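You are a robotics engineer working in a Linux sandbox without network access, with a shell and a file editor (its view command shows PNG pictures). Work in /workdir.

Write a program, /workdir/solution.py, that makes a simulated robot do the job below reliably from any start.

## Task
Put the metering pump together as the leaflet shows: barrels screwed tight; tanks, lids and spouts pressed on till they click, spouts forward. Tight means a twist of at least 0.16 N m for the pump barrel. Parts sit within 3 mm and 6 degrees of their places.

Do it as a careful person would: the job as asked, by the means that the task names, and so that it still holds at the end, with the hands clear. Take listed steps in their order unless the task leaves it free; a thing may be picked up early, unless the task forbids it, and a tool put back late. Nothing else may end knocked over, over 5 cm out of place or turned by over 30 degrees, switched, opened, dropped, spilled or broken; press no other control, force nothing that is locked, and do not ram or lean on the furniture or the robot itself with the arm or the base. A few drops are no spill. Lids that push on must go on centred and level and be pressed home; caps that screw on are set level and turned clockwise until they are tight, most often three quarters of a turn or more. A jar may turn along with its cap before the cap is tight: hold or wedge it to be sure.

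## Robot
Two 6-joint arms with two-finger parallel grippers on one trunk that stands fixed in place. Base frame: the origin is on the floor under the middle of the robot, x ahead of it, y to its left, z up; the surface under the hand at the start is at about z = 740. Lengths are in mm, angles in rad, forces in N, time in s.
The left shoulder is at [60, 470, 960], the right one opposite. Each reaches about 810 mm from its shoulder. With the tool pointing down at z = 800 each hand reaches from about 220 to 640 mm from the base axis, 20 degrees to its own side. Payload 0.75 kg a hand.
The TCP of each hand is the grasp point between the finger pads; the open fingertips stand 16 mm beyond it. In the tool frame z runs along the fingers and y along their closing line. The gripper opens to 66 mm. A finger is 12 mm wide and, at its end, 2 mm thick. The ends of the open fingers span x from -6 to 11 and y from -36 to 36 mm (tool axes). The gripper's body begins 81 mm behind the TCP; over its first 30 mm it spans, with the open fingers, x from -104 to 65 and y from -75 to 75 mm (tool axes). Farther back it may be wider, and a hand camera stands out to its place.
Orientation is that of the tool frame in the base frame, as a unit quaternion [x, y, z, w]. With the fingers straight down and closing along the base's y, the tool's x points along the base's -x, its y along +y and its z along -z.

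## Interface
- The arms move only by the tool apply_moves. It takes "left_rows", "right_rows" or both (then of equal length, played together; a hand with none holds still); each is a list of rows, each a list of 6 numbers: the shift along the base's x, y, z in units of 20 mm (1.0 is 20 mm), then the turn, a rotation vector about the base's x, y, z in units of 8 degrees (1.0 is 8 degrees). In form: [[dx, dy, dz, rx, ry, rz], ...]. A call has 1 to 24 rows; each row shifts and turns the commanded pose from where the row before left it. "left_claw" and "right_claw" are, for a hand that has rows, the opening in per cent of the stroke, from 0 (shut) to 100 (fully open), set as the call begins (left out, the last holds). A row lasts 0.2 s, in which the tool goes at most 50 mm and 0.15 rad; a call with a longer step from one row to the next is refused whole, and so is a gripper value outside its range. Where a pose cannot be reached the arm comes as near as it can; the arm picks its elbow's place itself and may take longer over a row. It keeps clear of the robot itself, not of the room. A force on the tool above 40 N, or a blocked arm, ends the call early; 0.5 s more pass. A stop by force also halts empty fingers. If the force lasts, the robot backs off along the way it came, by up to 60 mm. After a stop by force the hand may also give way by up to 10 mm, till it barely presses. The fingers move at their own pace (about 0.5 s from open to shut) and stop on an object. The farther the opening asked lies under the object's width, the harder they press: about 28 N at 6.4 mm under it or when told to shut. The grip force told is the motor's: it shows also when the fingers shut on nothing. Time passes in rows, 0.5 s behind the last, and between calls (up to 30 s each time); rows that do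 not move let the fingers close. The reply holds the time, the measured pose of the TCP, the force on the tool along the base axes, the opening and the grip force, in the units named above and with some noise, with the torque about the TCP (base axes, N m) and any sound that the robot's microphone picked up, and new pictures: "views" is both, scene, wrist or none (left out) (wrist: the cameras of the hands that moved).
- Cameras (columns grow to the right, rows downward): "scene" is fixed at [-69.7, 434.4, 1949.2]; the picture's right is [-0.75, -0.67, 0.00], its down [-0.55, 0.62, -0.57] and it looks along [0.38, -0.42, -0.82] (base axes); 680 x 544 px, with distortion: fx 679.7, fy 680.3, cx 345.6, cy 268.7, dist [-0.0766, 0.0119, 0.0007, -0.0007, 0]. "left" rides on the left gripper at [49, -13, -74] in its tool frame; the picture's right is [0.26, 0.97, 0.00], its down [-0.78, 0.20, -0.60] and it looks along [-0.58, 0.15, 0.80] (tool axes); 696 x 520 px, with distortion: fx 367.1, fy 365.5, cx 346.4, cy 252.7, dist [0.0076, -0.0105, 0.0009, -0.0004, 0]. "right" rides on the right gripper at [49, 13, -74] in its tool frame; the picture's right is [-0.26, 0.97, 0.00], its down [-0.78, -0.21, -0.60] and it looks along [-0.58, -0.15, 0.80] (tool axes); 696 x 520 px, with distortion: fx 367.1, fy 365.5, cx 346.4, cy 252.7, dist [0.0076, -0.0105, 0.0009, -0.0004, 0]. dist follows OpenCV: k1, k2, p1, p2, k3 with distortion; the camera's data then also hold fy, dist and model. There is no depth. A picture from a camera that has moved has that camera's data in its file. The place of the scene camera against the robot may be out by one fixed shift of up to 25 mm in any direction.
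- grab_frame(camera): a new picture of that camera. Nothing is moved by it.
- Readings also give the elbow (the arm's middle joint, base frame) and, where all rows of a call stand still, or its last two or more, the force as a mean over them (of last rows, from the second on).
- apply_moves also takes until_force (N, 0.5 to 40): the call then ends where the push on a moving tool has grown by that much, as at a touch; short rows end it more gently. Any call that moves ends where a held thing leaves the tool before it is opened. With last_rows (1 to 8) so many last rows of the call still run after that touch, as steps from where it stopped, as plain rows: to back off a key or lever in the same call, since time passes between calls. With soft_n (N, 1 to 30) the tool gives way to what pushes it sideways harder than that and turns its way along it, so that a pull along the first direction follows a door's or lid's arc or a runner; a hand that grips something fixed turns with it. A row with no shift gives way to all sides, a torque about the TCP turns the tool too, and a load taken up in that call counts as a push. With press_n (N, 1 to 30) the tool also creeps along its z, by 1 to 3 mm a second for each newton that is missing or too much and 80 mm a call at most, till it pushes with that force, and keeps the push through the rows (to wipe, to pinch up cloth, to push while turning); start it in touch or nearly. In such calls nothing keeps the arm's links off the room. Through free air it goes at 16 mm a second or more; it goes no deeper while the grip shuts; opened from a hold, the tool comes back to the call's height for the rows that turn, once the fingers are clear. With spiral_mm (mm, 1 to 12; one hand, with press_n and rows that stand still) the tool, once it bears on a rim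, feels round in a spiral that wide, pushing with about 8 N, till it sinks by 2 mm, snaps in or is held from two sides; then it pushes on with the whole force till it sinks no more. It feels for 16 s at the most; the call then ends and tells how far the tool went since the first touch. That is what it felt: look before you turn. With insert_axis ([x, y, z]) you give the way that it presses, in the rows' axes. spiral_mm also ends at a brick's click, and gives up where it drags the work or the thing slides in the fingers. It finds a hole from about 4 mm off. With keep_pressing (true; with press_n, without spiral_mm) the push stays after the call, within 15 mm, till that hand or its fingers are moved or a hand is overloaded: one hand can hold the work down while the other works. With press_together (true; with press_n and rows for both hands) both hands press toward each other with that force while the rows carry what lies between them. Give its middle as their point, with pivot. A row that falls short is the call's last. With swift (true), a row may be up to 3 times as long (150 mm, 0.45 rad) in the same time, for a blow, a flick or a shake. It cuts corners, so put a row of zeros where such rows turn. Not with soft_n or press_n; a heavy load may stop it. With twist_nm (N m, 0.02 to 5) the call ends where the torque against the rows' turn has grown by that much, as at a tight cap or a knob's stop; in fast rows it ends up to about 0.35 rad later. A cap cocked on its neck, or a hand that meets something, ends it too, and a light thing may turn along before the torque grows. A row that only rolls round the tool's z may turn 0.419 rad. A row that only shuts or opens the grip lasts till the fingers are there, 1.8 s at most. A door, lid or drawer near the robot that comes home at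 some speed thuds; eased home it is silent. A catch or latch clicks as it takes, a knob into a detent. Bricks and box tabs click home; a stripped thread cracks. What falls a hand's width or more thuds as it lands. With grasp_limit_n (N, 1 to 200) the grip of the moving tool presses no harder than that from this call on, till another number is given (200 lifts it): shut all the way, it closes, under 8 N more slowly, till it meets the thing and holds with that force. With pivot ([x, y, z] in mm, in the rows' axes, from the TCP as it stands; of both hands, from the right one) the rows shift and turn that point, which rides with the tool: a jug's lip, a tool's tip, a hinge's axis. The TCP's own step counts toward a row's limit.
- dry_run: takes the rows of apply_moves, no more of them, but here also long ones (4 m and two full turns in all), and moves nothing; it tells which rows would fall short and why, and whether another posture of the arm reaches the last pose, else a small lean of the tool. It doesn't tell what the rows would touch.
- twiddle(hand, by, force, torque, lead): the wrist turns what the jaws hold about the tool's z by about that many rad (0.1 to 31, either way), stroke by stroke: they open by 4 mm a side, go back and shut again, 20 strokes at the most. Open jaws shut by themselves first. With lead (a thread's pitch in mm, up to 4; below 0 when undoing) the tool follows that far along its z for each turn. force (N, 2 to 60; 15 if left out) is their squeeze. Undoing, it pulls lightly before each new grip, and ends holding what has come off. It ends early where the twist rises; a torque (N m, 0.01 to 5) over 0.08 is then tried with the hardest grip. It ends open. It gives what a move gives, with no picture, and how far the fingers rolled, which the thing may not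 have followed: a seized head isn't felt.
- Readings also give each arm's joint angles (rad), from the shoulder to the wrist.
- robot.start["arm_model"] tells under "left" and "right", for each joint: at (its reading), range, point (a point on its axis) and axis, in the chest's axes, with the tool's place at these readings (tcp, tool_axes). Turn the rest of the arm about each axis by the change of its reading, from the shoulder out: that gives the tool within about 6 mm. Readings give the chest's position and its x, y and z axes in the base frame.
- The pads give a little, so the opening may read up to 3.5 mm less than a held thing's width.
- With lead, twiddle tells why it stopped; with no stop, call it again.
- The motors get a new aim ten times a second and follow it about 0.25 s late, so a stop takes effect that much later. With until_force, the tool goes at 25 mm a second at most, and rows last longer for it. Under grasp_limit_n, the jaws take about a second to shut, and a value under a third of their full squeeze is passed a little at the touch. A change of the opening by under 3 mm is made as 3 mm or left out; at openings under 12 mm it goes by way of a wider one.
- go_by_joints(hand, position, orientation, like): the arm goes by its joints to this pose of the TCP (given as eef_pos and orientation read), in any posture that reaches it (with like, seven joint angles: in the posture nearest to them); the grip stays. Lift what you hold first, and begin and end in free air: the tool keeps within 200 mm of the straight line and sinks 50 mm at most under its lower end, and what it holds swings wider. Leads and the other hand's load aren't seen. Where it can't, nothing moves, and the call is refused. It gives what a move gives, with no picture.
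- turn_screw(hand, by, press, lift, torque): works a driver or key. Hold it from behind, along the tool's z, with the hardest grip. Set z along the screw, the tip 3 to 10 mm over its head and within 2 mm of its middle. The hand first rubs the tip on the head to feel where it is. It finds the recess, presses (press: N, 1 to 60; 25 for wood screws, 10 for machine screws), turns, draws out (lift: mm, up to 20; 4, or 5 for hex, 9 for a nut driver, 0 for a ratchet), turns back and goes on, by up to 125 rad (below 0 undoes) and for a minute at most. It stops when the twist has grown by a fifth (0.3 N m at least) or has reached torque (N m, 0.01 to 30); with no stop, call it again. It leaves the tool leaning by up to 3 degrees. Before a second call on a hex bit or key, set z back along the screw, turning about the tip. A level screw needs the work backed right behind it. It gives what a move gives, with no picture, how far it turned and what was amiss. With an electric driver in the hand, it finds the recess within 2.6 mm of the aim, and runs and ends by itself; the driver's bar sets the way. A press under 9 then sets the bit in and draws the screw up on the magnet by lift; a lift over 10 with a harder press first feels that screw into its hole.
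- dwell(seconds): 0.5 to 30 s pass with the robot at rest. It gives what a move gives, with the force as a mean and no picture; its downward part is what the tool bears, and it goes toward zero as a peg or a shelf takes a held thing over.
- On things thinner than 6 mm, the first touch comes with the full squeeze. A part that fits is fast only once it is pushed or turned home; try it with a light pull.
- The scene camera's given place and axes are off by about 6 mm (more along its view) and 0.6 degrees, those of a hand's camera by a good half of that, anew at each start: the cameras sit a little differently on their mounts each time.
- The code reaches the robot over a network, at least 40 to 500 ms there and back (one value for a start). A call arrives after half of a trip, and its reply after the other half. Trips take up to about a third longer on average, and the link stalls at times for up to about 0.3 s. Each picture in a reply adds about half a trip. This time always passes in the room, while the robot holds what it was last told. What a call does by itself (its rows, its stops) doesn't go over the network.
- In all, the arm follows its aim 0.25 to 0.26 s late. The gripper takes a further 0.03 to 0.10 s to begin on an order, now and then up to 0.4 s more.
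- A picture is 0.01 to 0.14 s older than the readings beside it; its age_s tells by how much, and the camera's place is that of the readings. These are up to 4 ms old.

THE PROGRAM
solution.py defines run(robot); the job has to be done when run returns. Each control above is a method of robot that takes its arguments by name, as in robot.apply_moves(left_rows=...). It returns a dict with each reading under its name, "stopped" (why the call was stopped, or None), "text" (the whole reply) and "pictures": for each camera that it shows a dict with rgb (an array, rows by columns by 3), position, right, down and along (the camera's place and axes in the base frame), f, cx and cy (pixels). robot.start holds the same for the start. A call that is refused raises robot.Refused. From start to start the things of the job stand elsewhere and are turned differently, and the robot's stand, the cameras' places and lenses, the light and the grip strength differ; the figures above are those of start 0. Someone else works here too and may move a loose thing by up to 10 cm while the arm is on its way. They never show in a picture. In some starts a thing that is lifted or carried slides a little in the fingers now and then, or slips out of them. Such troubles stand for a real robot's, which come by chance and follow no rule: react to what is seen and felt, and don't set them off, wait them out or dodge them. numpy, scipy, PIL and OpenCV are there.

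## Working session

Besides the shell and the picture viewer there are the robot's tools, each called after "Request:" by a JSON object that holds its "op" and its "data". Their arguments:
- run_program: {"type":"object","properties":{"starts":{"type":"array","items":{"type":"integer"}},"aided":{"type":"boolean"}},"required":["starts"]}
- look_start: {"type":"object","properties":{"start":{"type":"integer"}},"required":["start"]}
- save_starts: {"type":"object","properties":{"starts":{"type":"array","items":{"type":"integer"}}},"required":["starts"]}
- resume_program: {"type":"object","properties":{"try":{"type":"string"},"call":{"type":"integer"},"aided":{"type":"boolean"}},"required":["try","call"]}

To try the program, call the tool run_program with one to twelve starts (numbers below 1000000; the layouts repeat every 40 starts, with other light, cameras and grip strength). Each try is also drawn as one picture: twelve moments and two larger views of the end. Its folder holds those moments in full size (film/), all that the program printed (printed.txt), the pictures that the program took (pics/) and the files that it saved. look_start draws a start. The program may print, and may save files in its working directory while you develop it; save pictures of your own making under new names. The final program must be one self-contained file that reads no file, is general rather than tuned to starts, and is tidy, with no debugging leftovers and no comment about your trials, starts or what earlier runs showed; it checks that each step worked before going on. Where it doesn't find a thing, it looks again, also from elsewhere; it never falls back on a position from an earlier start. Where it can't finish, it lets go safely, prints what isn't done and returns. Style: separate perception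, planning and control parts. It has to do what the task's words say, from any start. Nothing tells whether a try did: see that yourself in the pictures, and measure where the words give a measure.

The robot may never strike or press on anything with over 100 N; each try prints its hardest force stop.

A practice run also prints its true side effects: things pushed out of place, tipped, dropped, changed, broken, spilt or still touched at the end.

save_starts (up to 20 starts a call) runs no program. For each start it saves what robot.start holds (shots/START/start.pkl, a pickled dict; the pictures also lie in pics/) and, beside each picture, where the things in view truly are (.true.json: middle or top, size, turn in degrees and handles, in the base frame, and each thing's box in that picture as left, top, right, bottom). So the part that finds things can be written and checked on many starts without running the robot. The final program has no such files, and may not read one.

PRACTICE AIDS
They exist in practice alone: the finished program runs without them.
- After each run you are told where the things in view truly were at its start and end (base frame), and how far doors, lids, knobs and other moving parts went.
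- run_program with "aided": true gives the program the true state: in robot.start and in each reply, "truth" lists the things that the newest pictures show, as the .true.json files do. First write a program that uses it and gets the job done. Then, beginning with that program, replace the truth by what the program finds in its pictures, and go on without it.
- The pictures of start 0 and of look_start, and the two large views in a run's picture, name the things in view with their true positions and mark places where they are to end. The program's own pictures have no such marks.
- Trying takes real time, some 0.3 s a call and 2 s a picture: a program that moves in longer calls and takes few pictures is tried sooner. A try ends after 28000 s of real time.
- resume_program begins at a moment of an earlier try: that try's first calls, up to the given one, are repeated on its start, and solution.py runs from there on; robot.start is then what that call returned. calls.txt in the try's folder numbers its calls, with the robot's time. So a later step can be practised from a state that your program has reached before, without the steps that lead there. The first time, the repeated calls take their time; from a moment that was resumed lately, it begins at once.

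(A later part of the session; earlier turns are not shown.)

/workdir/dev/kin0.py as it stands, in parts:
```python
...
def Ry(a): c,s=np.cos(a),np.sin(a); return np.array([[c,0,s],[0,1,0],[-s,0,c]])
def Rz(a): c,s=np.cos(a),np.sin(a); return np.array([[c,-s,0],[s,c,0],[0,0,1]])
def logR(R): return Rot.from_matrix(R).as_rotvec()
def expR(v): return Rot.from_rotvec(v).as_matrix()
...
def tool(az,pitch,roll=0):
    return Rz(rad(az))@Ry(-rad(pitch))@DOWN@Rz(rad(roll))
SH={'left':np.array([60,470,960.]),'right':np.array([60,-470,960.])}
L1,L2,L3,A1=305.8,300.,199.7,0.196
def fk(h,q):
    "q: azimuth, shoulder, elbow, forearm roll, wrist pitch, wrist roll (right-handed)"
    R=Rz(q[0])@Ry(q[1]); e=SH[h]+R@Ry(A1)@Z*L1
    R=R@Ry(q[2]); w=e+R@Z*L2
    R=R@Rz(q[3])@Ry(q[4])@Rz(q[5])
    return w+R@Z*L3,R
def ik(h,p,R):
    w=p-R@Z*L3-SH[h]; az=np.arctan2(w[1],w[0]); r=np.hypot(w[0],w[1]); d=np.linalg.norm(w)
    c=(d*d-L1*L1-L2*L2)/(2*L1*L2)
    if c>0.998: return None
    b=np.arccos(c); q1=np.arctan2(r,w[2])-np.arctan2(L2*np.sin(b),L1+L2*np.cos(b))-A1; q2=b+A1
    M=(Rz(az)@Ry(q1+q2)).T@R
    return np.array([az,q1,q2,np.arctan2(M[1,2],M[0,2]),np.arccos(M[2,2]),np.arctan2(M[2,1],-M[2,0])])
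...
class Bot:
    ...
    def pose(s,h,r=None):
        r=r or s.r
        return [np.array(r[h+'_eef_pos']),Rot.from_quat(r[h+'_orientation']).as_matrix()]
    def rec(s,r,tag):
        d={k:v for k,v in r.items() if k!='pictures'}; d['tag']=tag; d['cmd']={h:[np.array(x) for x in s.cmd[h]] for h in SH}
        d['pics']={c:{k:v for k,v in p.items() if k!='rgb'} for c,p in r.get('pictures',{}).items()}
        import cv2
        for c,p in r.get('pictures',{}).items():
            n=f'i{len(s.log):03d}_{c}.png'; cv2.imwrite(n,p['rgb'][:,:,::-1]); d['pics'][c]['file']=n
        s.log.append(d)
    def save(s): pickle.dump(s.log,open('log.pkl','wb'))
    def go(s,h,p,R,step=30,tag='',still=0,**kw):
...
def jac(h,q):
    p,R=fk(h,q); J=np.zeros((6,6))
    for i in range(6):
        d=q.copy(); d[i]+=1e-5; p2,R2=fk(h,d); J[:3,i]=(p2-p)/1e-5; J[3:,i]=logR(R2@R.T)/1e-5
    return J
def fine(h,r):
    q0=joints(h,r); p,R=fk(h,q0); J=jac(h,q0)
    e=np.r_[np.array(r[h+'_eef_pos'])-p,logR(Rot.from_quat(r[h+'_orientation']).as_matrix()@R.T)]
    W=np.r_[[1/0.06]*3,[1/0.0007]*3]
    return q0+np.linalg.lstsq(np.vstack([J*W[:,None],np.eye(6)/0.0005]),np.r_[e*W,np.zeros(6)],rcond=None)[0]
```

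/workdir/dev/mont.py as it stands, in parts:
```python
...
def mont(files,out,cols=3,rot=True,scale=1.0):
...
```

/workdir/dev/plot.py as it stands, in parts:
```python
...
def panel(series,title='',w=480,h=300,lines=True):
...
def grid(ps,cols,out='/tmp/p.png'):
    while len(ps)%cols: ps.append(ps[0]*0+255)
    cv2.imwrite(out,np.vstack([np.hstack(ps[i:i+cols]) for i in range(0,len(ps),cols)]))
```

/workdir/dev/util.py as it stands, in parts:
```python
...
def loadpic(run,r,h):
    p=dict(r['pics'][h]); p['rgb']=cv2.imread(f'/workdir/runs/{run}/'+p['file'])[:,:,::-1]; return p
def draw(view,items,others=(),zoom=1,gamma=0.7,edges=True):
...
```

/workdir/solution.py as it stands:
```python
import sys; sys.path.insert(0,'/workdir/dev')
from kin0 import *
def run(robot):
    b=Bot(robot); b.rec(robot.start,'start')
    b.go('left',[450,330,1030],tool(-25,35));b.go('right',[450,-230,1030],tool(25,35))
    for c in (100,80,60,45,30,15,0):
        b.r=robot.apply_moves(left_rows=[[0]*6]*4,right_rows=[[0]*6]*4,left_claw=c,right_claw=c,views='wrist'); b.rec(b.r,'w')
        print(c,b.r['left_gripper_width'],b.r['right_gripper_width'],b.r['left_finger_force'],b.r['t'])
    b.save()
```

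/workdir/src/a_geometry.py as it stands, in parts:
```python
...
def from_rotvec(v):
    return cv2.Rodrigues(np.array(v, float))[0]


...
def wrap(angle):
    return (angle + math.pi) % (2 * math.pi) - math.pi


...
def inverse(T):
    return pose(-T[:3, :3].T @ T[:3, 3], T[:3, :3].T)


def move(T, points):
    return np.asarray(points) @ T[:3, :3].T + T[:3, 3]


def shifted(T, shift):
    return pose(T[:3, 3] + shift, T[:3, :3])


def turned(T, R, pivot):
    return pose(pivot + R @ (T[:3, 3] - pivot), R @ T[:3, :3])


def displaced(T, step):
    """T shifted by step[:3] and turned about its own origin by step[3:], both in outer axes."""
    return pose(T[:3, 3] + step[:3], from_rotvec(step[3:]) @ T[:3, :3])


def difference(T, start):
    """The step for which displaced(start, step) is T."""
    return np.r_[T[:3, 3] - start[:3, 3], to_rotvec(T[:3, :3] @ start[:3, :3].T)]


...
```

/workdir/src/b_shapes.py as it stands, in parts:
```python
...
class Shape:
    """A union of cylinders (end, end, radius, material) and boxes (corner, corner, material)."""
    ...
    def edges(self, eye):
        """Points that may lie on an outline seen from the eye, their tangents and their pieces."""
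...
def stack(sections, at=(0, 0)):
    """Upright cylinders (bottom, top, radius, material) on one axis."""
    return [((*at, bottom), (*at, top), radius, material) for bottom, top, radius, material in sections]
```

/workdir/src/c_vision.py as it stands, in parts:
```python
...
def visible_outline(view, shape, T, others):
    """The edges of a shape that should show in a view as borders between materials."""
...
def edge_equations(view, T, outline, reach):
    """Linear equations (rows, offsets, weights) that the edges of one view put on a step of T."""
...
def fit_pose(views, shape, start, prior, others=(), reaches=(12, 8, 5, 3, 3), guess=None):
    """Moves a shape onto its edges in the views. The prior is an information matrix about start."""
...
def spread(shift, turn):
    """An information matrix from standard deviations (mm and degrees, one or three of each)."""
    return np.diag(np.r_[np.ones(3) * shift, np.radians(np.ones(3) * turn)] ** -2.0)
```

```bash
cd /workdir; ls /tmp/baseviews.pkl; cat dev/mont.py dev/plot.py; python3 -c "
import pickle
for run in ('005_start5','006_start13'):
    log=pickle.load(open(f'runs/{run}/log.pkl','rb'))
    print(run,[(i,r['tag']) for i,r in enumerate(log) if r['pics']])
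"; python3 -c "
import json;d=json.load(open('/workdir/shots/5/'+[f for f in __import__('os').listdir('/workdir/shots/5') if 'scene' in f and 'true' in f][0])) if 0 else 0"; find shots/5 -type f; cat shots/5/*/*scene*true.json | head -c 3000
```

```text
/tmp/baseviews.pkl
import sys,cv2,numpy as np
def mont(files,out,cols=3,rot=True,scale=1.0):
    ims=[]
    for f in files:
        im=cv2.imread(f) if isinstance(f,str) else f
        if rot: im=cv2.rotate(im,cv2.ROTATE_180)
        im=cv2.resize(im,None,fx=scale,fy=scale,interpolation=cv2.INTER_AREA if scale<1 else cv2.INTER_CUBIC)
        if isinstance(f,str): cv2.putText(im,f.split('/')[-1][:-4],(5,18),0,0.55,(0,255,255),1)
        ims.append(im)
    H=max(i.shape[0] for i in ims);W=max(i.shape[1] for i in ims)
    ims=[cv2.copyMakeBorder(i,0,H-i.shape[0],0,W-i.shape[1],0) for i in ims]
    while len(ims)%cols: ims.append(ims[0]*0)
    cv2.imwrite(out,np.vstack([np.hstack(ims[i:i+cols]) for i in range(0,len(ims),cols)]))
if __name__=='__main__':
    mont(sys.argv[3:],'/tmp/m.png',int(sys.argv[1]),True,float(sys.argv[2]))
import cv2,numpy as np
COL=[(200,0,0),(0,0,220),(0,150,0),(0,140,255),(180,0,180),(150,150,0),(0,0,0)]
def panel(series,title='',w=480,h=300,lines=True):
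    im=np.full((h,w,3),255,np.uint8)
    xs=np.concatenate([np.asarray(s[0],float) for s in series]); ys=np.concatenate([np.asarray(s[1],float) for s in series])
    x0,x1,y0,y1=np.nanmin(xs),np.nanmax(xs)+1e-9,np.nanmin(ys),np.nanmax(ys)+1e-9
    f=lambda x,y:(int(45+(x-x0)/(x1-x0)*(w-55)),int(h-20-(y-y0)/(y1-y0)*(h-42)))
    for t in np.linspace(y0,y1,5): cv2.line(im,f(x0,t),f(x1,t),(225,)*3); cv2.putText(im,f'{t:.3g}',(1,f(x0,t)[1]+4),0,0.38,(0,0,0))
    for t in np.linspace(x0,x1,5): cv2.line(im,f(t,y0),f(t,y1),(225,)*3); cv2.putText(im,f'{t:.4g}',(min(f(t,y0)[0]-12,w-36),h-5),0,0.38,(0,0,0))
    for k,(x,y) in enumerate(series):
        P=[f(a,b) for a,b in zip(x,y) if np.isfinite(b)]
        for p in P: cv2.circle(im,p,2,COL[k%7],-1)
        if lines and P: cv2.polylines(im,[np.array(P)],False,COL[k%7],1,cv2.LINE_AA)
    cv2.putText(im,title,(50,14),0,0.5,(0,0,0)); return im
def grid(ps,cols,out='/tmp/p.png'):
    while len(ps)%cols: ps.append(ps[0]*0+255)
    cv2.imwrite(out,np.vstack([np.hstack(ps[i:i+cols]) for i in range(0,len(ps),cols)]))
005_start5 [(0, 'start'), (3, 'strainer'), (4, 'piston'), (5, 'strainer'), (6, 'piston'), (7, 'hardener tank'), (8, 'tank lid'), (9, 'pump barrel'), (10, 'base'), (12, 'yoke'), (13, 'resin tank'), (14, 'tank lid'), (15, 'pump barrel'), (16, 'spout'), (17, 'spout'), (18, 'base'), (19, 'base'), (20, 'base'), (21, 'base')]
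006_start13 [(0, 'start'), (3, 'grip'), (4, 'gripview'), (5, 'grip'), (6, 'gripview'), (7, 'grip'), (8, 'gripview'), (9, 'grip'), (10, 'gripview'), (14, 'base'), (15, 'base'), (16, 'base'), (17, 'base'), (19, 'base2'), (20, 'base'), (21, 'base'), (22, 'base'), (23, 'base'), (25, 'base2'), (26, 'base'), (27, 'base'), (28, 'base'), (29, 'base'), (31, 'base2'), (32, 'base'), (33, 'base'), (34, 'base'), (35, 'base'), (37, 'base2'), (38, 'base'), (39, 'base'), (40, 'base'), (41, 'base'), (43, 'base2'), (44, 'base'), (45, 'base'), (99, 'base'), (100, 'base'), (101, 'base'), (102, 'base'), (104, 'base2'), (105, 'base'), (106, 'base'), (107, 'base'), (108, 'base'), (110, 'base2'), (111, 'base'), (112, 'base'), (113, 'base'), (114, 'base'), (116, 'base2'), (117, 'base'), (118, 'base'), (119, 'base'), (120, 'base'), (122, 'base2'), (123, 'base'), (124, 'base'), (125, 'base'), (126, 'base'), (128, 'base2'), (129, 'base'), (130, 'base')]
shots/5/start.pkl
shots/5/pics/000_scene.png
shots/5/pics/000_left.json
shots/5/pics/000_left.png
shots/5/pics/000_scene.json
shots/5/pics/000_scene.true.json
shots/5/pics/000_right.true.json
shots/5/pics/000_right.png
shots/5/pics/000_left.true.json
shots/5/pics/000_right.json
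{"time_s": 0.0, "things": [{"name": "strainer", "centre": [395.0, -67.0, 767.0], "size": [12.0, 12.0, 34.0], "yaw": -76.0, "tilt": 0, "foot_top_z": [750.0, 784.0], "box": [383, 377, 391, 389]}, {"name": "piston", "centre": [320.0, -50.0, 795.0], "size": [18.0, 18.0, 91.0], "yaw": 90.0, "tilt": 0, "foot_top_z": [750.0, 841.0], "box": [342, 370, 351, 395]}, {"name": "strainer", "centre": [457.0, -234.0, 767.0], "size": [12.0, 12.0, 34.0], "yaw": -53.0, "tilt": 0, "foot_top_z": [750.0, 784.0], "box": [456, 443, 466, 457]}, {"name": "piston", "centre": [320.0, -110.0, 795.0], "size": [13.0, 13.0, 91.0], "yaw": 90.0, "tilt": 0, "foot_top_z": [750.0, 841.0], "box": [357, 399, 363, 424]}, {"name": "yoke", "centre": [452.0, 451.0, 770.0], "size": [116.0, 34.0, 40.0], "yaw": -19.0, "tilt": 0, "foot_top_z": [750.0, 790.0], "box": [286, 176, 337, 198]}, {"name": "resin tank", "centre": [559.0, 363.0, 797.0], "size": [56.0, 56.0, 95.0], "yaw": -156.0, "tilt": 0, "foot_top_z": [750.0, 845.0], "box": [358, 166, 384, 214]}, {"name": "tank lid", "centre": [563.0, 480.0, 759.0], "size": [58.0, 58.0, 19.0], "yaw": -4.0, "tilt": 0, "foot_top_z": [750.0, 769.0], "box": [339, 157, 363, 178]}, {"name": "pump barrel", "centre": [416.0, 327.0, 779.0], "size": [37.0, 35.0, 58.0], "yaw": 138.0, "tilt": 0, "foot_top_z": [750.0, 808.0], "box": [308, 212, 326, 242]}, {"name": "spout", "centre": [346.0, 531.0, 785.0], "size": [20.0, 62.0, 70.0], "yaw": -113.0, "tilt": 0, "foot_top_z": [750.0, 820.0], "box": [240, 162, 270, 186]}, {"name": "hardener tank", "centre": [399.0, -179.0, 797.0], "size": [44.0, 44.0, 95.0], "yaw": -55.0, "tilt": 0, "foot_top_z": [750.0, 845.0], "box": [403, 405, 434, 452]}, {"name": "tank lid", "centre": [542.0, -205.0, 759.0], "size": [46.0, 46.0, 19.0], "yaw": -85.0, "tilt":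 0, "foot_top_z": [750.0, 769.0], "box": [481, 406, 508, 432]}, {"name": "pump barrel", "centre": [382.0, -105.0, 779.0], "size": [33.0, 31.0, 58.0], "yaw": -4.0, "tilt": 0, "foot_top_z": [750.0, 808.0], "box": [380, 387, 399, 417]}, {"name": "spout", "centre": [341.0, 380.0, 785.0], "size": [20.0, 62.0, 70.0], "yaw": -40.0, "tilt": 0, "foot_top_z": [750.0, 820.0], "box": [269, 203, 285, 226]}, {"name": "pump base", "centre": [385.0, 150.0, 770.0], "size": [200.0, 190.0, 41.0], "yaw": -90.0, "tilt": 0, "foot_top_z": [750.0, 791.0], "box": [275, 267, 400, 353]}, {"name": "green carrying board", "centre": [420.0, 150.0, 751.0], "size": [880.0, 340.0, 22.0], "yaw": -90.0, "tilt": 0, "foot_top_z": [740.0, 762.0], "box": [210, 140, 541, 533]}, {"name": "pump leaflet", "centre": [714.0, 63.0, 873.0], "size": [420.0, 193.0, 265.0], "yaw": -88.0, "tilt": 0, "foot_top_z": [740.0, 1005.0], "box": [409, 117, 623, 382]}]}
```

View /workdir/start0/pics/000_scene.png

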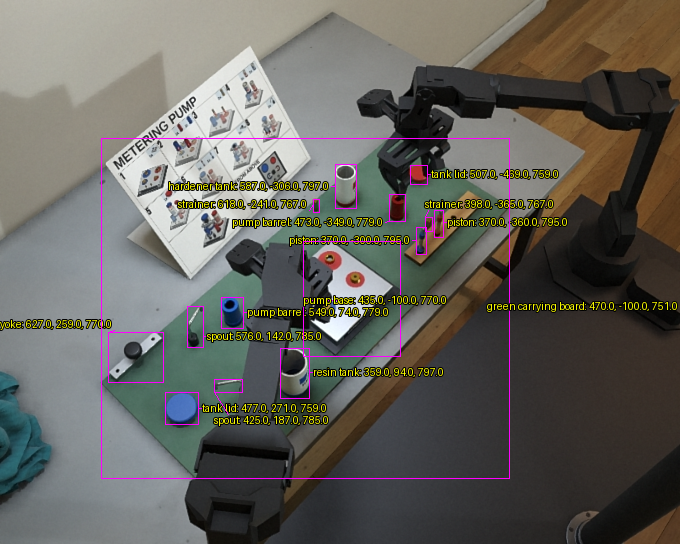

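```bash
cd /workdir; cat > dev/dims.py <<'EOF'
from util import *
from scipy.spatial import cKDTree
def fit_dims(make,D,free,obs,reaches=(6,5,4,3,3,2,2),prior=spread(30,8),sd=3.,verbose=True):
    "obs: list of [view,T,others,prior or None]; T is changed in place"
    D=dict(D); D0=dict(D)
    for reach in reaches:
        S=make(D); Ss=[]
        for k in free:
            for e in (1e-3,-1e-3):
                S2=make({**D,k:D[k]+e})
                if len(S2.edges(Z)[0])==len(S.edges(Z)[0]): break
            Ss.append((S2,e))
        eq=[]
        for o in obs:
            v,T,others=o[:3]
            line=visible_outline(v,S,T,others)
            if len(line.points)<10: eq.append(None); continue
            rows,off,w=edge_equations(v,T,line,reach)
            eye=move(inverse(T),v.eye); P=S.edges(eye)[0]; idx=cKDTree(P).query(line.points)[1]
            G=np.stack([(((S2.edges(eye)[0][idx]-P[idx])/e@T[:3,:3].T)*rows[:,:3]).sum(1) for S2,e in Ss],1)
            eq.append((rows,G,off,w))
        dd=np.zeros(len(free)); steps=[np.zeros(6) for _ in obs]
        for scale in np.geomspace(reach,0.6,6):
            H=np.eye(len(free))/sd**2; g=-np.array([D[k]-D0[k] for k in free])/sd**2; keep=[]
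            for e,s,o in zip(eq,steps,obs):
                if e is None: keep.append(None); continue
                rows,G,off,w=e; t=w/(1+((off-rows@s-G@dd)/scale)**2)**2
                A=np.linalg.inv((rows.T*t)@rows+(o[3] if len(o)>3 else prior)); B=(rows.T*t)@G; b=(rows.T*t)@off
                H+=(G.T*t)@G-B.T@A@B; g+=(G.T*t)@off-B.T@A@b; keep.append((A,B,b))
            dd=np.linalg.solve(H,g); steps=[np.zeros(6) if k is None else k[0]@(k[2]-k[1]@dd) for k in keep]
        for k,x in zip(free,dd): D[k]+=x
        for o,s in zip(obs,steps): o[1]=displaced(o[1],s)
        found=sum(e[3][np.abs(e[2]-e[0]@s-e[1]@dd)<1].sum() for e,s in zip(eq,steps) if e is not None); tot=sum(e[3].sum() for e in eq if e is not None)
    sig=np.sqrt(np.diag(np.linalg.inv(H)))
    if verbose: print('found',round(found),'of',round(tot),' '.join(f'{k}={D[k]:.2f}({s:.2f})' for k,s in zip(free,sig)))
    return D
EOF
cat > dev/base2.py <<'EOF'
from dims import *
import base1
out=pickle.load(open('/tmp/baseviews.pkl','rb'))
print(len(out))
D=dict(base1.D,ux0=-95.,ux1=95.,uy=100.,ty=45.,zd=0.1)
def make(d):
    z=d['zp']; rods=[]
    for s,c,k in((1,BLUE,'b'),(-1,RED,'r')):
        rods+=stack([(z,z+.1,d['rd'+k],c),(z,z+d['hb'],d['rb'+k],BRASS)],(d['bx'],s*d['y']))
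        rods+=stack([(z,z+.1,d['rt'+k],c),(z,z+d['hs'],d['rs'+k],BRASS)],(d['tx'],s*d['ty']))
        rods+=stack([(z,z+d['hn'],d['rn'],BRASS)],(d['nx'],s*d['ny']))
    return Shape(rods,[((d['px0'],-d['py'],d['zu']),(d['px1'],d['py'],z),GREY),((d['ux0'],-d['uy'],0),(d['ux1'],d['uy'],d['zu']),BLACK)])
obs=[[v,B,[(base1.BOARD,B)]] for v,B,h,r,run,f in out]
free=[k for k in D if k not in('zp','y','bx','zd')]
for i in range(2): D=fit_dims(make,D,free,obs)
S=make(D)
ims=[draw(o[0],[(S,o[1])],o[2],zoom=2) for o in obs[:5]]
cv2.imwrite('/tmp/m.png',cv2.rotate(ims[2],cv2.ROTATE_180))
cv2.imwrite('/tmp/m2.png',cv2.rotate(ims[4],cv2.ROTATE_180))
pickle.dump(obs,open('/tmp/obs.pkl','wb'))
EOF
cd dev; time python3 base2.py
```

```text
59
found 25547 of 26118 tx=52.47(0.03) nx=-67.43(0.03) ny=20.47(0.03) rdb=21.31(0.01) rdr=19.30(0.01) rtb=30.78(0.02) rtr=24.75(0.02) rbb=11.79(0.02) rbr=9.94(0.02) rsb=11.54(0.03) rsr=9.82(0.04) hb=9.52(0.05) hs=10.67(0.05) hn=9.99(0.07) rn=3.92(0.02) px0=-83.11(0.04) px1=86.80(0.05) py=83.37(0.03) zu=4.63(0.08) ux0=-94.47(0.04) ux1=95.47(0.12) uy=99.97(0.04) ty=44.98(0.02)
found 25581 of 26151 tx=52.47(0.03) nx=-67.43(0.03) ny=20.47(0.03) rdb=21.31(0.01) rdr=19.30(0.01) rtb=30.78(0.02) rtr=24.75(0.02) rbb=11.79(0.02) rbr=9.94(0.02) rsb=11.54(0.03) rsr=9.82(0.04) hb=9.52(0.05) hs=10.67(0.05) hn=9.98(0.07) rn=3.92(0.02) px0=-83.11(0.04) px1=86.80(0.05) py=83.37(0.03) zu=4.63(0.08) ux0=-94.47(0.04) ux1=95.47(0.12) uy=99.97(0.04) ty=44.98(0.02)
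real	0m15.982s
user	0m14.088s
sys	0m2.014s
```

View /tmp/m.png

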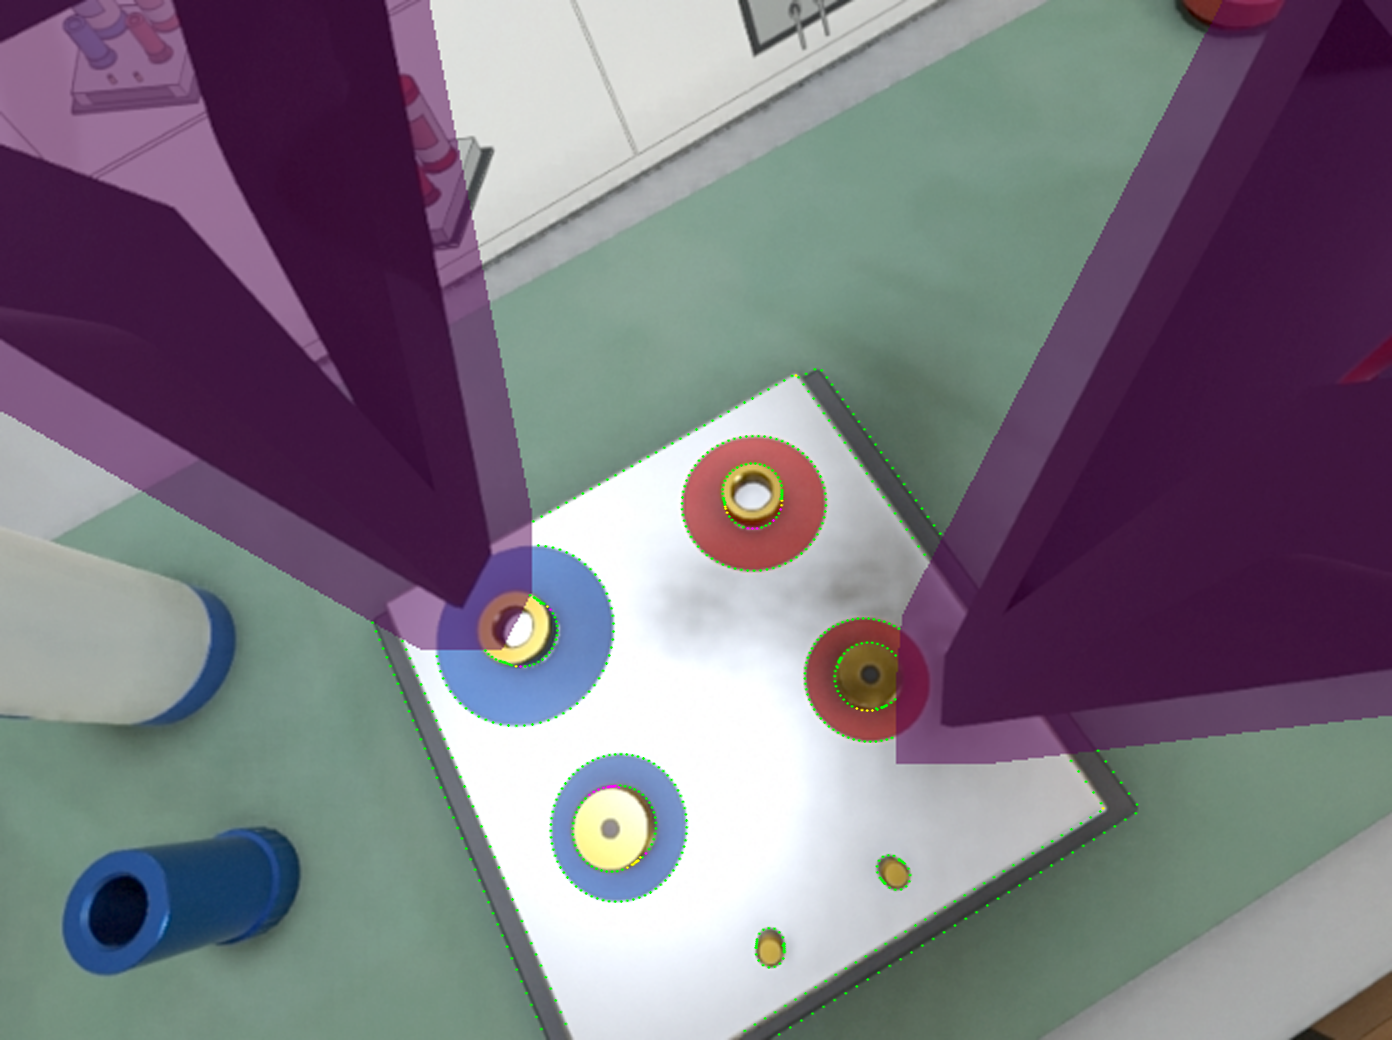

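```bash
cd /workdir; cat > dev/base3.py <<'EOF'
from dims import *
D=dict(zp=30,bx=-18,tx=52,nx=-67.95,ny=20.47,rdb=21.3,rdr=19.3,rtb=30.8,rtr=24.75,rbb=11.8,rbr=9.95,rsb=11.55,rsr=9.8,hb=9.5,hs=10.7,hn=10,rn=3.9,px0=-83.6,px1=86.3,py=83.4,zu=6.6,ux0=-95,ux1=95,uy=100,y=45,ty=45,z0=0)
def make(d):
    z=d['zp']; rods=[]
    for s,c,k in((1,BLUE,'b'),(-1,RED,'r')):
        rods+=stack([(z,z+.1,d['rd'+k],c),(z,z+d['hb'],d['rb'+k],BRASS)],(d['bx'],s*d['y']))
        rods+=stack([(z,z+.1,d['rt'+k],c),(z,z+d['hs'],d['rs'+k],BRASS)],(d['tx'],s*d['ty']))
        rods+=stack([(z,z+d['hn'],d['rn'],BRASS)],(d['nx'],s*d['ny']))
    return Shape(rods,[((d['px0'],-d['py'],d['zu']),(d['px1'],d['py'],z),GREY),((d['ux0'],-d['uy'],d['z0']),(d['ux1'],d['uy'],d['zu']),BLACK)])
if __name__=='__main__':
    import base1
    out=pickle.load(open('/tmp/baseviews.pkl','rb')); obs=pickle.load(open('/tmp/obs.pkl','rb'))
    for o in obs: o[1]=o[1]@pose([.5,0,-2]); o[2]=[(base1.BOARD,o[1])]
    D=fit_dims(make,D,['z0','zu','hb','hs','hn'],obs)
    res=[]
    for o,(v,B,h,r,run,f) in zip(obs,out):
        f=fit_pose([o[0]],make(D),o[1],spread(30,8),o[2],(3,2))
        res.append(dict(cam=B@inverse(f.pose)@o[0].camera,info=f.information,B=B,h=h,r=r,run=run,found=f.found))
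    pickle.dump(res,open('/tmp/cams.pkl','wb'))
EOF
cat > dev/arm1.py <<'EOF'
from util import *
from kin0 import fine,fk,SH,Rz,Ry,L1,L2,L3,A1
from scipy.optimize import least_squares
res=pickle.load(open('/tmp/cams.pkl','rb'))
log=pickle.load(open('/workdir/runs/006_start13/log.pkl','rb'))
MOUNT={'left':pose((48.46,-12.87,-73.33),from_rotvec((-0.5439,-0.4181,1.2641))),'right':pose((48.36,12.82,-73.77),from_rotvec((-0.448,-0.5828,1.7593)))}
def chain(h,q):
    R=Rz(q[0])@Ry(q[1]); e=SH[h]+R@Ry(A1)@Z*L1; ax=[Z,Rz(q[0])@Y,Rz(q[0])@Y]
    R=R@Ry(q[2]); w=e+R@Z*L2; ax+=[R@Z,R@Rz(q[3])@Y]
    R=R@Rz(q[3])@Ry(q[4])@Rz(q[5]); ax+=[R@Z]
    return np.array([SH[h],SH[h],e,w,w,w]),np.array(ax),pose(w+R@Z*L3,R)
def torque(h,q):
    P,A,T=chain(h,q)
    masses=[(1,0.8,(P[1]+P[2]*2)/3),(2,0.75,P[2]*.4+P[3]*.6),(5,0.75,move(T,[-5,0,-120]))]
    return np.array([sum(A[j]@np.cross(c-P[j],[0,0,-9.81*m])/1000 for k,m,c in masses if k>=j) for j in range(6)])
for h in SH:
    R=[x for x in res if x['h']==h and x['run']=='006_start13']
    Q=np.array([fine(h,l) for l in log]); sg=np.zeros_like(Q); s=np.zeros(6)
    for i in range(1,len(Q)):
        s=np.clip(s+(Q[i]-Q[i-1])/0.004,-1,1); sg[i]=s
    ts=[l['t'] for l in log]
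    idx=[ts.index(x['r']['t']) for x in R]; q=Q[idx]; sg=sg[idx]; tau=np.array([torque(h,a) for a in q])
    def resid(p,use):
        p=p*use; out=[]
        for x,a,t,s in zip(R,q,tau,sg):
            qq=a+p[:6]+p[6:12]*t+p[12:18]*s+p[30:36]*(a-q.mean(0))+p[36:42]*np.tanh(t/0.05)
            T=chain(h,qq)[2]; T=turned(shifted(T,p[24:27]*1000),from_rotvec(p[27:30]),SH[h])
            C=T@pose(p[18:21]*1000,from_rotvec(p[21:24]))@MOUNT[h]
            tip=inverse(MOUNT[h])@pose([0,0,30])
            out.append(difference(x['cam']@tip,C@tip)*[1,1,1,200,200,200])
        return np.r_[np.ravel(out),p*8]
    for name,blocks in(('mount+stand',[3,4]),('+off',[0,3,4]),('+grav',[0,1,3,4]),('+back',[0,1,2,3,4]),('+gain',[0,1,2,3,4,5]),('+gsign',[0,1,2,3,4,6]),('all',range(7)),('nostand',[0,1,2,3,5,6])):
        use=np.zeros(42)
        for b in blocks: use[b*6:b*6+6]=1
        s=least_squares(resid,np.zeros(42),args=(use,)); e=s.fun[:-42].reshape(-1,6)
        print(h,name,e.std(0)*[1,1,1,.286,.286,.286])
        if name in('+back','all','nostand'): print((s.x*1000).reshape(7,6).round(1))
    print(e.round(1)[:12]); print(tau.std(0),q.std(0))
EOF
cd dev; python3 base3.py; python3 arm1.py
```

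```text
found 25814 of 26391 z0=-0.02(0.09) zu=6.62(0.05) hb=9.51(0.04) hs=10.67(0.04) hn=10.06(0.06)
left mount+stand [4.29 2.57 5.72 0.66 0.71 1.1 ]
left +off [0.16 0.17 0.25 0.08 0.06 0.05]
left +grav [0.16 0.17 0.25 0.08 0.06 0.05]
left +back [0.16 0.17 0.24 0.08 0.06 0.05]
[[  -7.8   -0.1   -4.3   61.1   34.     0.3]
 [   0.     0.2   -0.1   -1.3   -2.    12.1]
 [  -0.1   -0.3   -0.2   -0.3   -0.1   -0.1]
 [  -1.4    0.3   -1.4   -7.4    1.3    0.3]
 [   3.9   -3.9   -1.2    4.1   -0.3   -7.8]
 [1280.2 -272.7 8098.  3904.  3541.3 2616.7]
 [2967.3  725.4 4082.3 1742.5 3106.4 2363.4]]
left +gain [0.14 0.16 0.23 0.08 0.06 0.04]
left +gsign [0.16 0.17 0.24 0.08 0.06 0.05]
left all [0.15 0.16 0.23 0.08 0.06 0.04]
[[-7.8  3.5  1.1 61.  33.6  0.4]
 [-0.  -1.1 -0.5  3.9 -4.   0.2]
 [-0.2 -0.3 -0.3 -0.3 -0.2  0.1]
 [-1.5  0.3 -0.9 -7.2  1.4  0.4]
 [ 4.5 -4.7 -1.5  2.  -2.2 -7.8]
 [ 4.3  6.7 -1.6  0.2 -1.   0.5]
 [-0.   3.5  1.1 -0.5  0.4  3.3]]
left nostand [0.2  0.33 0.43 0.13 0.08 0.09]
[[  -14.8    14.1   -27.2    62.7    35.6     0.9]
 [    0.     -0.7     7.4    -1.5    -8.1     0.5]
 [   -0.1    -0.2    -0.1    -0.4    -0.1    -0.1]
 [   -1.8     0.2    -2.2    -8.8     3.2     0.9]
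 [ -528.7 -2187.9 -2200.4  2192.6 -9644.9  -284.2]
 [  -10.1     5.3    10.6    -0.8     3.3    -2.7]
 [    0.     14.1   -27.2    -0.2     2.3     9.6]]
[[-0.1 -0.3 -0.3  0.6 -0.2 -0. ]
 [ 0.2  0.1  0.2 -0.4  0.4 -0.1]
 [ 0.   0.  -0.4  0.1  0.4 -0.2]
 [ 0.1 -0.   0.6  0.4  0.2  0.2]
 [ 0.4  0.   0.6  0.2  0.  -0.1]
 [ 0.1  0.1 -0.4 -0.4 -0.2  0. ]
 [-0.3 -0.  -0.6  0.  -0.4 -0. ]
 [ 0.2 -0.6 -0.5  0.7  0.2  0.1]
 [-0.2 -0.2  0.   0.3 -0.3  0.3]
 [-0.4 -0.2  0.   0.2 -0.2  0.3]
 [ 0.3 -0.5  0.3  0.7  0.2  0.4]
 [ 0.2 -0.1  0.5  0.6 -0.2 -0. ]]
[0.   1.03 0.24 0.15 0.12 0.  ] [0.2  0.18 0.37 0.49 0.31 1.04]
right mount+stand [2.01 1.43 2.93 0.4  0.39 0.72]
right +off [0.16 0.22 0.28 0.08 0.06 0.03]
right +grav [0.17 0.22 0.28 0.08 0.06 0.03]
right +back [0.17 0.22 0.28 0.08 0.05 0.03]
[[   3.6   -7.6    0.2  -22.4   30.9  -15.5]
 [  -0.     0.     0.5   -0.7   -0.3   -6.2]
 [   0.     0.     0.    -0.3   -0.1   -0.3]
 [  -4.    -1.4    3.4   -7.5   -3.3  -15.5]
 [   7.3    0.4    1.2   -5.     5.8    3.6]
 [3421.4 4058.3 7378.3 4943.2  787.3  291.5]
 [2639.5 1176.  -199.4 5736.  2072.3 5641.8]]
right +gain [0.18 0.21 0.21 0.07 0.06 0.04]
right +gsign [0.17 0.22 0.28 0.07 0.05 0.03]
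right all [0.18 0.21 0.21 0.07 0.06 0.04]
[[  3.8  -9.2   8.9 -22.9  31.  -15.1]
 [ -0.    1.1  -2.7   0.8   6.7  -0.2]
 [  0.   -0.1  -0.   -0.2  -0.4  -0.2]
 [ -4.   -1.4   4.3  -7.6  -3.3 -15.1]
 [  8.4   1.3   0.6  -2.3   3.6   3.8]
 [  4.7  -5.4  -3.8  -2.9  -1.2   0.3]
 [ -0.   -9.2   8.9  -0.8  -0.8  -2.6]]
right nostand [0.19 0.52 0.36 0.15 0.08 0.07]
[[   -1.5    19.    -20.7   -22.2    33.2   -19.4]
 [   -0.     -2.7     5.7   -11.     -1.8     0.3]
 [    0.      0.1    -0.     -0.2    -0.2     0.2]
 [   -4.6    -1.9     0.4   -11.1    -0.8   -19.4]
 [ 1589.8 -1911.   1584.3 -4277.1  6904.5 -4014.7]
 [  -11.1     8.5     3.4    -2.      1.5    -3.6]
 [    0.     19.    -20.7     1.1     0.7     6.3]]
[[ 0.1 -0.3  0.1  0.4  0.   0.2]
 [ 0.1  0.2  0.5  0.6  0.6  0.6]
 [ 0.2 -1.  -0.4  0.3 -0.1  0. ]
 [-0.2 -0.2  0.3  0.1  0.2  0.2]
 [-0.1 -0.1  0.4  0.   0.1  0.2]
 [-0.4 -0.1  0.2  0.3  0.5  0.4]
 [ 0.2  0.5  0.1 -0.6  0.5 -0.3]
 [ 0.2  1.   0.4 -0.7  0.4 -0.4]
 [ 0.2  0.3  0.2 -0.4  0.4  0.1]
 [ 0.1  0.4  0.4 -0.3  0.3  0.2]
 [ 0.3  0.6 -0.6 -0.3 -0.1 -0.3]
 [-0.  -0.4  0.   0.2 -0.1  0.2]]
[0.   0.94 0.17 0.16 0.1  0.  ] [0.21 0.17 0.35 0.4  0.28 1.03]
```

```bash
cd /workdir
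cat > dev/an3.py <<'EOF'
from util import *
from kin0 import fine,fk,ik,jac,SH
from plot import *
log=pickle.load(open('/workdir/runs/006_start13/log.pkl','rb'))
print(log[20]['text'])
ps=[]
for h in SH:
    E=[];T=[]
    for r in log[1:]:
        q=fine(h,r); c=ik(h,*r['cmd'][h])
        if c is None: continue
        J=jac(h,q); J[:3]/=1000
        w=np.r_[r[h+'_wrist_force'],r[h+'_wrist_torque']]
        e=wrap(c-q)
        if np.abs(e).max()<0.08 and np.abs(w).max()>1.5: E.append(e); T.append(J.T@w)
    E=np.array(E);T=np.array(T)
    for j in range(6):
        ps.append(panel([(E[:,j]*1000,T[:,j])],f'{h} j{j} slope {np.polyfit(E[:,j],T[:,j],1)[0]:.1f}',lines=False,w=400,h=240))
grid(ps,3)
EOF
cd dev; python3 an3.py
```

```text
t: 53.6
left_eef_pos: [324.9, 44.7, 933.1]
left_orientation: [0.28, 0.941, -0.108, 0.156]
left_wrist_force: [1.7, -2.1, -5.3]
left_mean force: [1.34, -1.82, -4.92]
left_wrist_torque: [-0.26, -0.11, -0.06]
left_gripper_width: 65.9
left_finger_force: 0.1
left_joint angles: [1.035, 0.309, 0.0, 1.634, -0.07, 0.824, 0.494]
left_elbow: [136.1, 343.1, 1227.9]
right_eef_pos: [297.9, -330.4, 1022.6]
right_orientation: [-0.002, 1.0, 0.004, 0.001]
right_wrist_force: [0.7, -0.1, -0.6]
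right_mean force: [0.01, 0.12, -0.17]
right_wrist_torque: [0.11, -0.08, 0.02]
right_gripper_width: 65.9
right_finger_force: 0.0
right_joint angles: [0.525, -0.269, 0.0, 1.983, 0.007, 1.422, 0.52]
right_elbow: [40.9, -481.0, 1265.1]
left joints allow a turn about the tool's z of: [3.491, -2.443]
chest position: [-0.0, 0.0, 960.0]
chest axes: [[1.0, 0.0, 0.0], [0.0, 1.0, 0.0], [0.0, 0.0, 1.0]]
```

View /tmp/p.png

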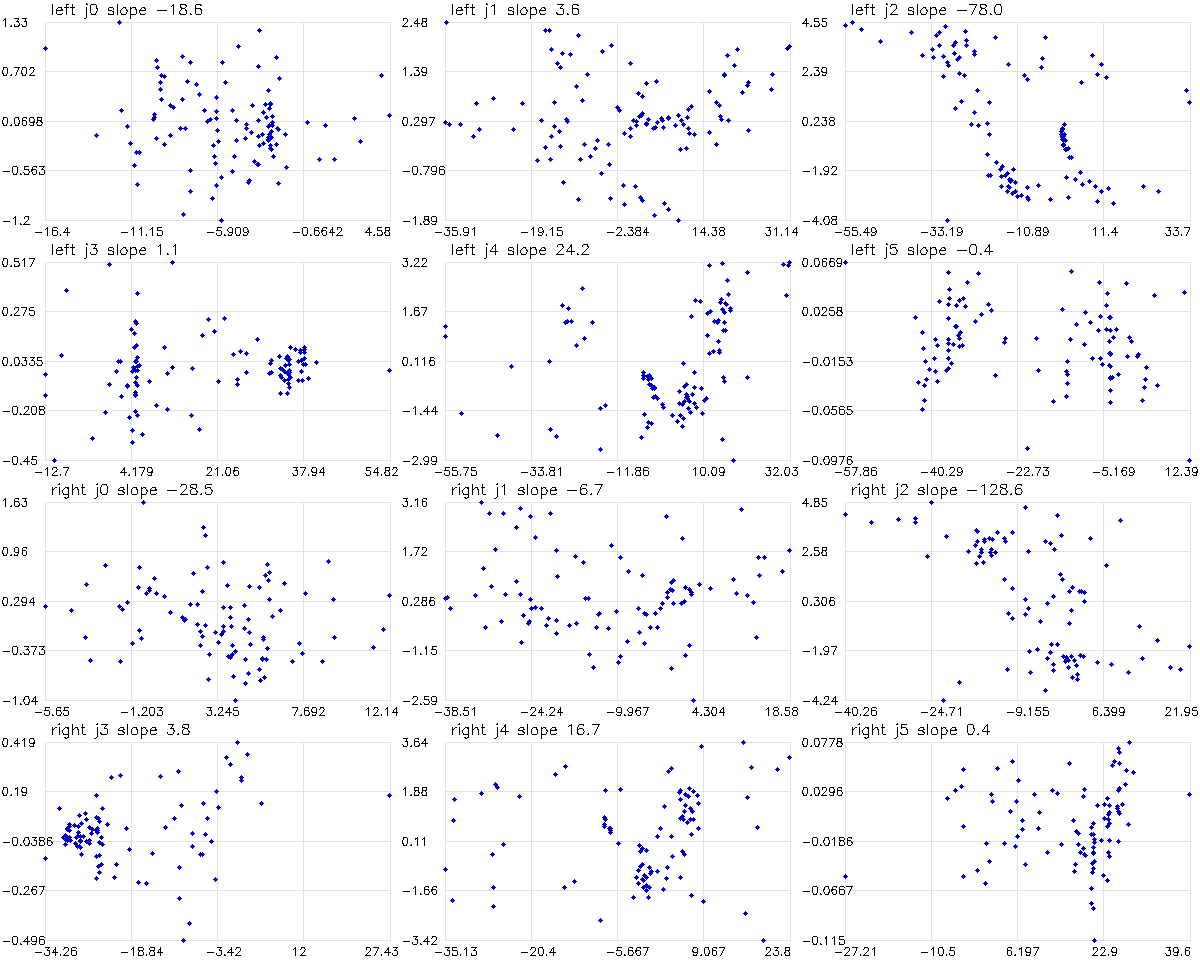

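```bash
cd /workdir; cat > dev/crop1.py <<'EOF'
from util import *
log=pickle.load(open('/workdir/runs/005_start5/log.pkl','rb'))
tr=json.load(open('/workdir/shots/5/pics/000_scene.true.json'))['things']
ims=[]
for i in (3,4,6,7,8,9,12,13,14,15,16,17):
    r=log[i]; h=list(r['pics'])[0]; p=loadpic('005_start5',r,h)
    im=p['rgb'][:,:,::-1]; im=(255*(im/255)**0.7).astype(np.uint8)
    c=im[180-130:180+130,346-130:346+130]
    ims.append(np.ascontiguousarray(c))
mont(ims,'/tmp/m.png',4,True,1.4)
EOF
cd dev; python3 crop1.py
```

```text
(no output)
```

View /tmp/m.png

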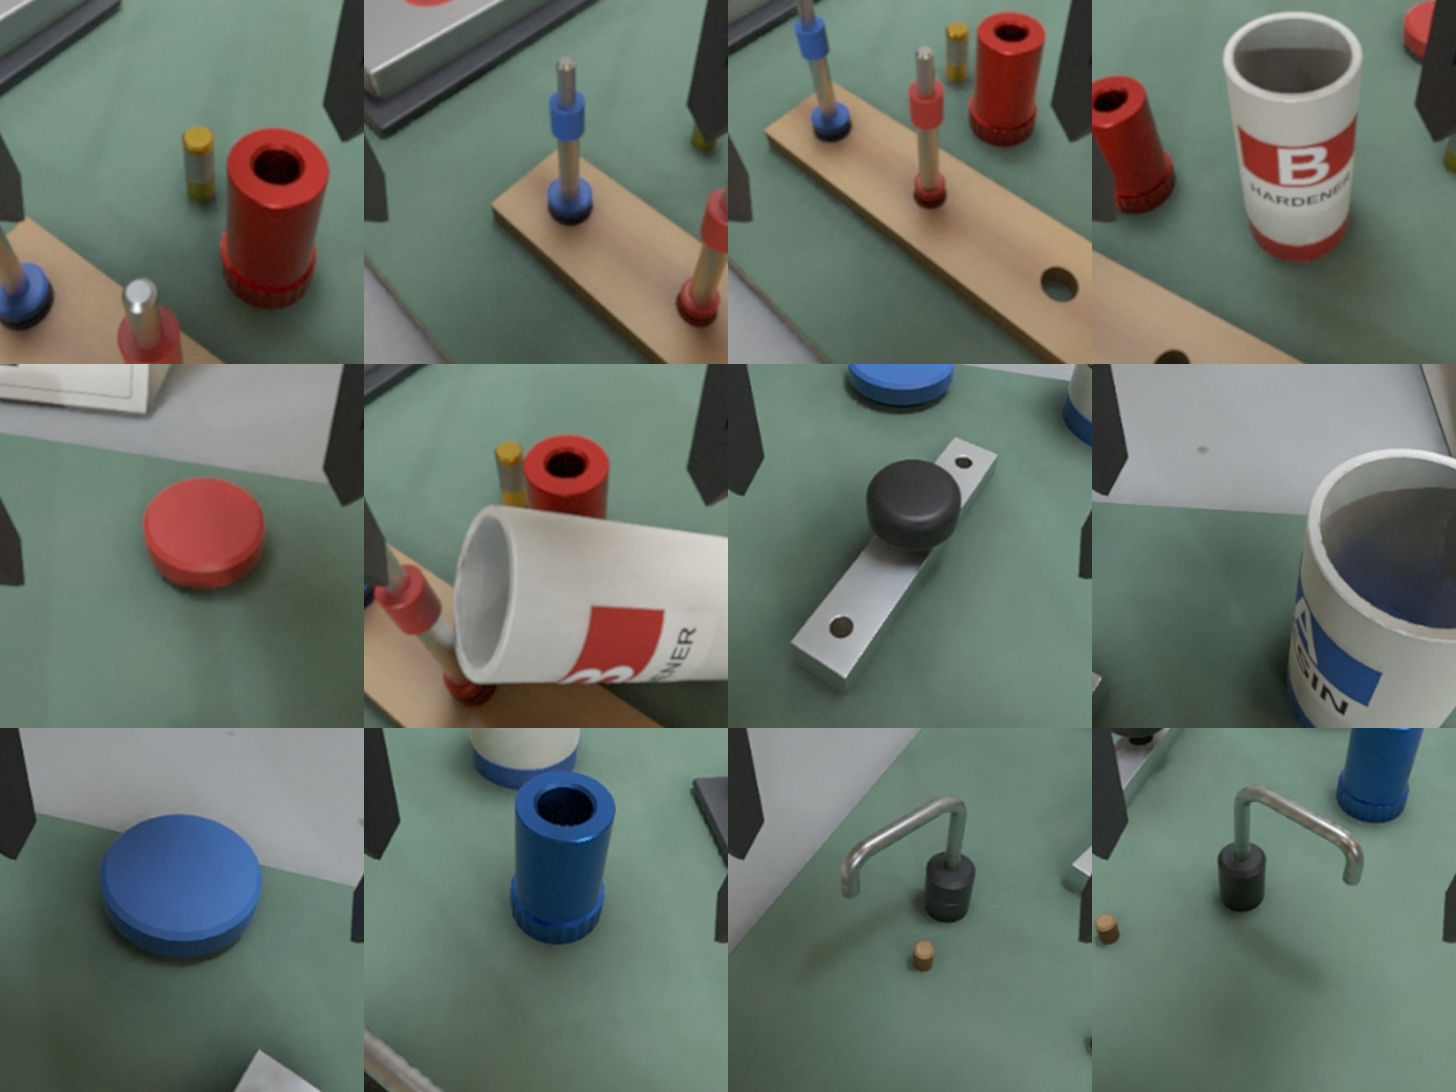

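```bash
cd /workdir; cat > dev/exp5.py <<'EOF'
import sys; sys.path.insert(0,'/workdir/dev')
from kin0 import *
def run(robot):
    b=Bot(robot); h='left'
    B=np.array([t['centre'] for t in robot.start['truth'] if t['name']=='pump base'][0]); B[2]=750
    def step(q,tag,rows=1,still=0,**kw):
        p,R=fk(h,q); dp=p-b.cmd[h][0]; rv=logR(R@b.cmd[h][1].T)
        b.r=robot.apply_moves(left_rows=[list(dp/rows/20)+list(np.degrees(rv)/rows/8)]*rows+[[0]*6]*still,**kw); b.cmd[h]=[p,R]; b.rec(b.r,tag)
    def raw(rows,tag,**kw):
        b.r=robot.apply_moves(left_rows=rows,**kw)
        for r in rows: b.cmd[h]=[b.cmd[h][0]+np.array(r[:3])*20,expR(np.radians(r[3:])*8)@b.cmd[h][1]]
        b.rec(b.r,tag)
    def wait(t,tag): b.r=robot.dwell(seconds=t); b.rec(b.r,tag)
    b.go('right',[280,-400,1050],tool(0,0))
    b.go(h,B+[0,0,260],tool(-40,20),left_claw=0)
    b.go(h,B+[15,0,130],tool(-40,20))
    q0=ik(h,*b.cmd[h]); q=q0.copy()
    for s in (1,-1):
        q=q+s*np.array([1,-1,1,1,1,1])*0.07; step(q,'creep',3)
        for t in (.5,.5,1,2,4,8,16): wait(t,'creep')
    for s in (1,-1):
        for i in range(22):
            q=q+s*np.array([.7,-2.5,1.5,.7,.7,.7])*0.001; step(q,'stair')
    b.go(h,B+[15,0,75],tool(-40,20))
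    for i in range(16): raw([[0,0,-.2,0,0,0]],'press')
    for i in range(16): raw([[0,0,.2,0,0,0]],'press')
    raw([[0,0,-.1,0,0,0]]*24,'until',until_force=6)
    wait(1,'until')
    for i in range(12): raw([[0,0,.2,0,0,0]],'until')
    b.cmd[h]=b.pose(h); b.go(h,B+[15,0,52],tool(-40,20),tag='pn')
    raw([[0]*6]*10,'pn',press_n=15,insert_axis=[0,0,-1]); wait(1,'pn')
    raw([[0]*6]*10,'pn',press_n=25,insert_axis=[0,0,-1]); wait(1,'pn')
    for i in range(12): raw([[0,0,.2,0,0,0]],'pn')
    b.save()
EOF
cp dev/exp5.py solution.py
```

```text
(no output)
```

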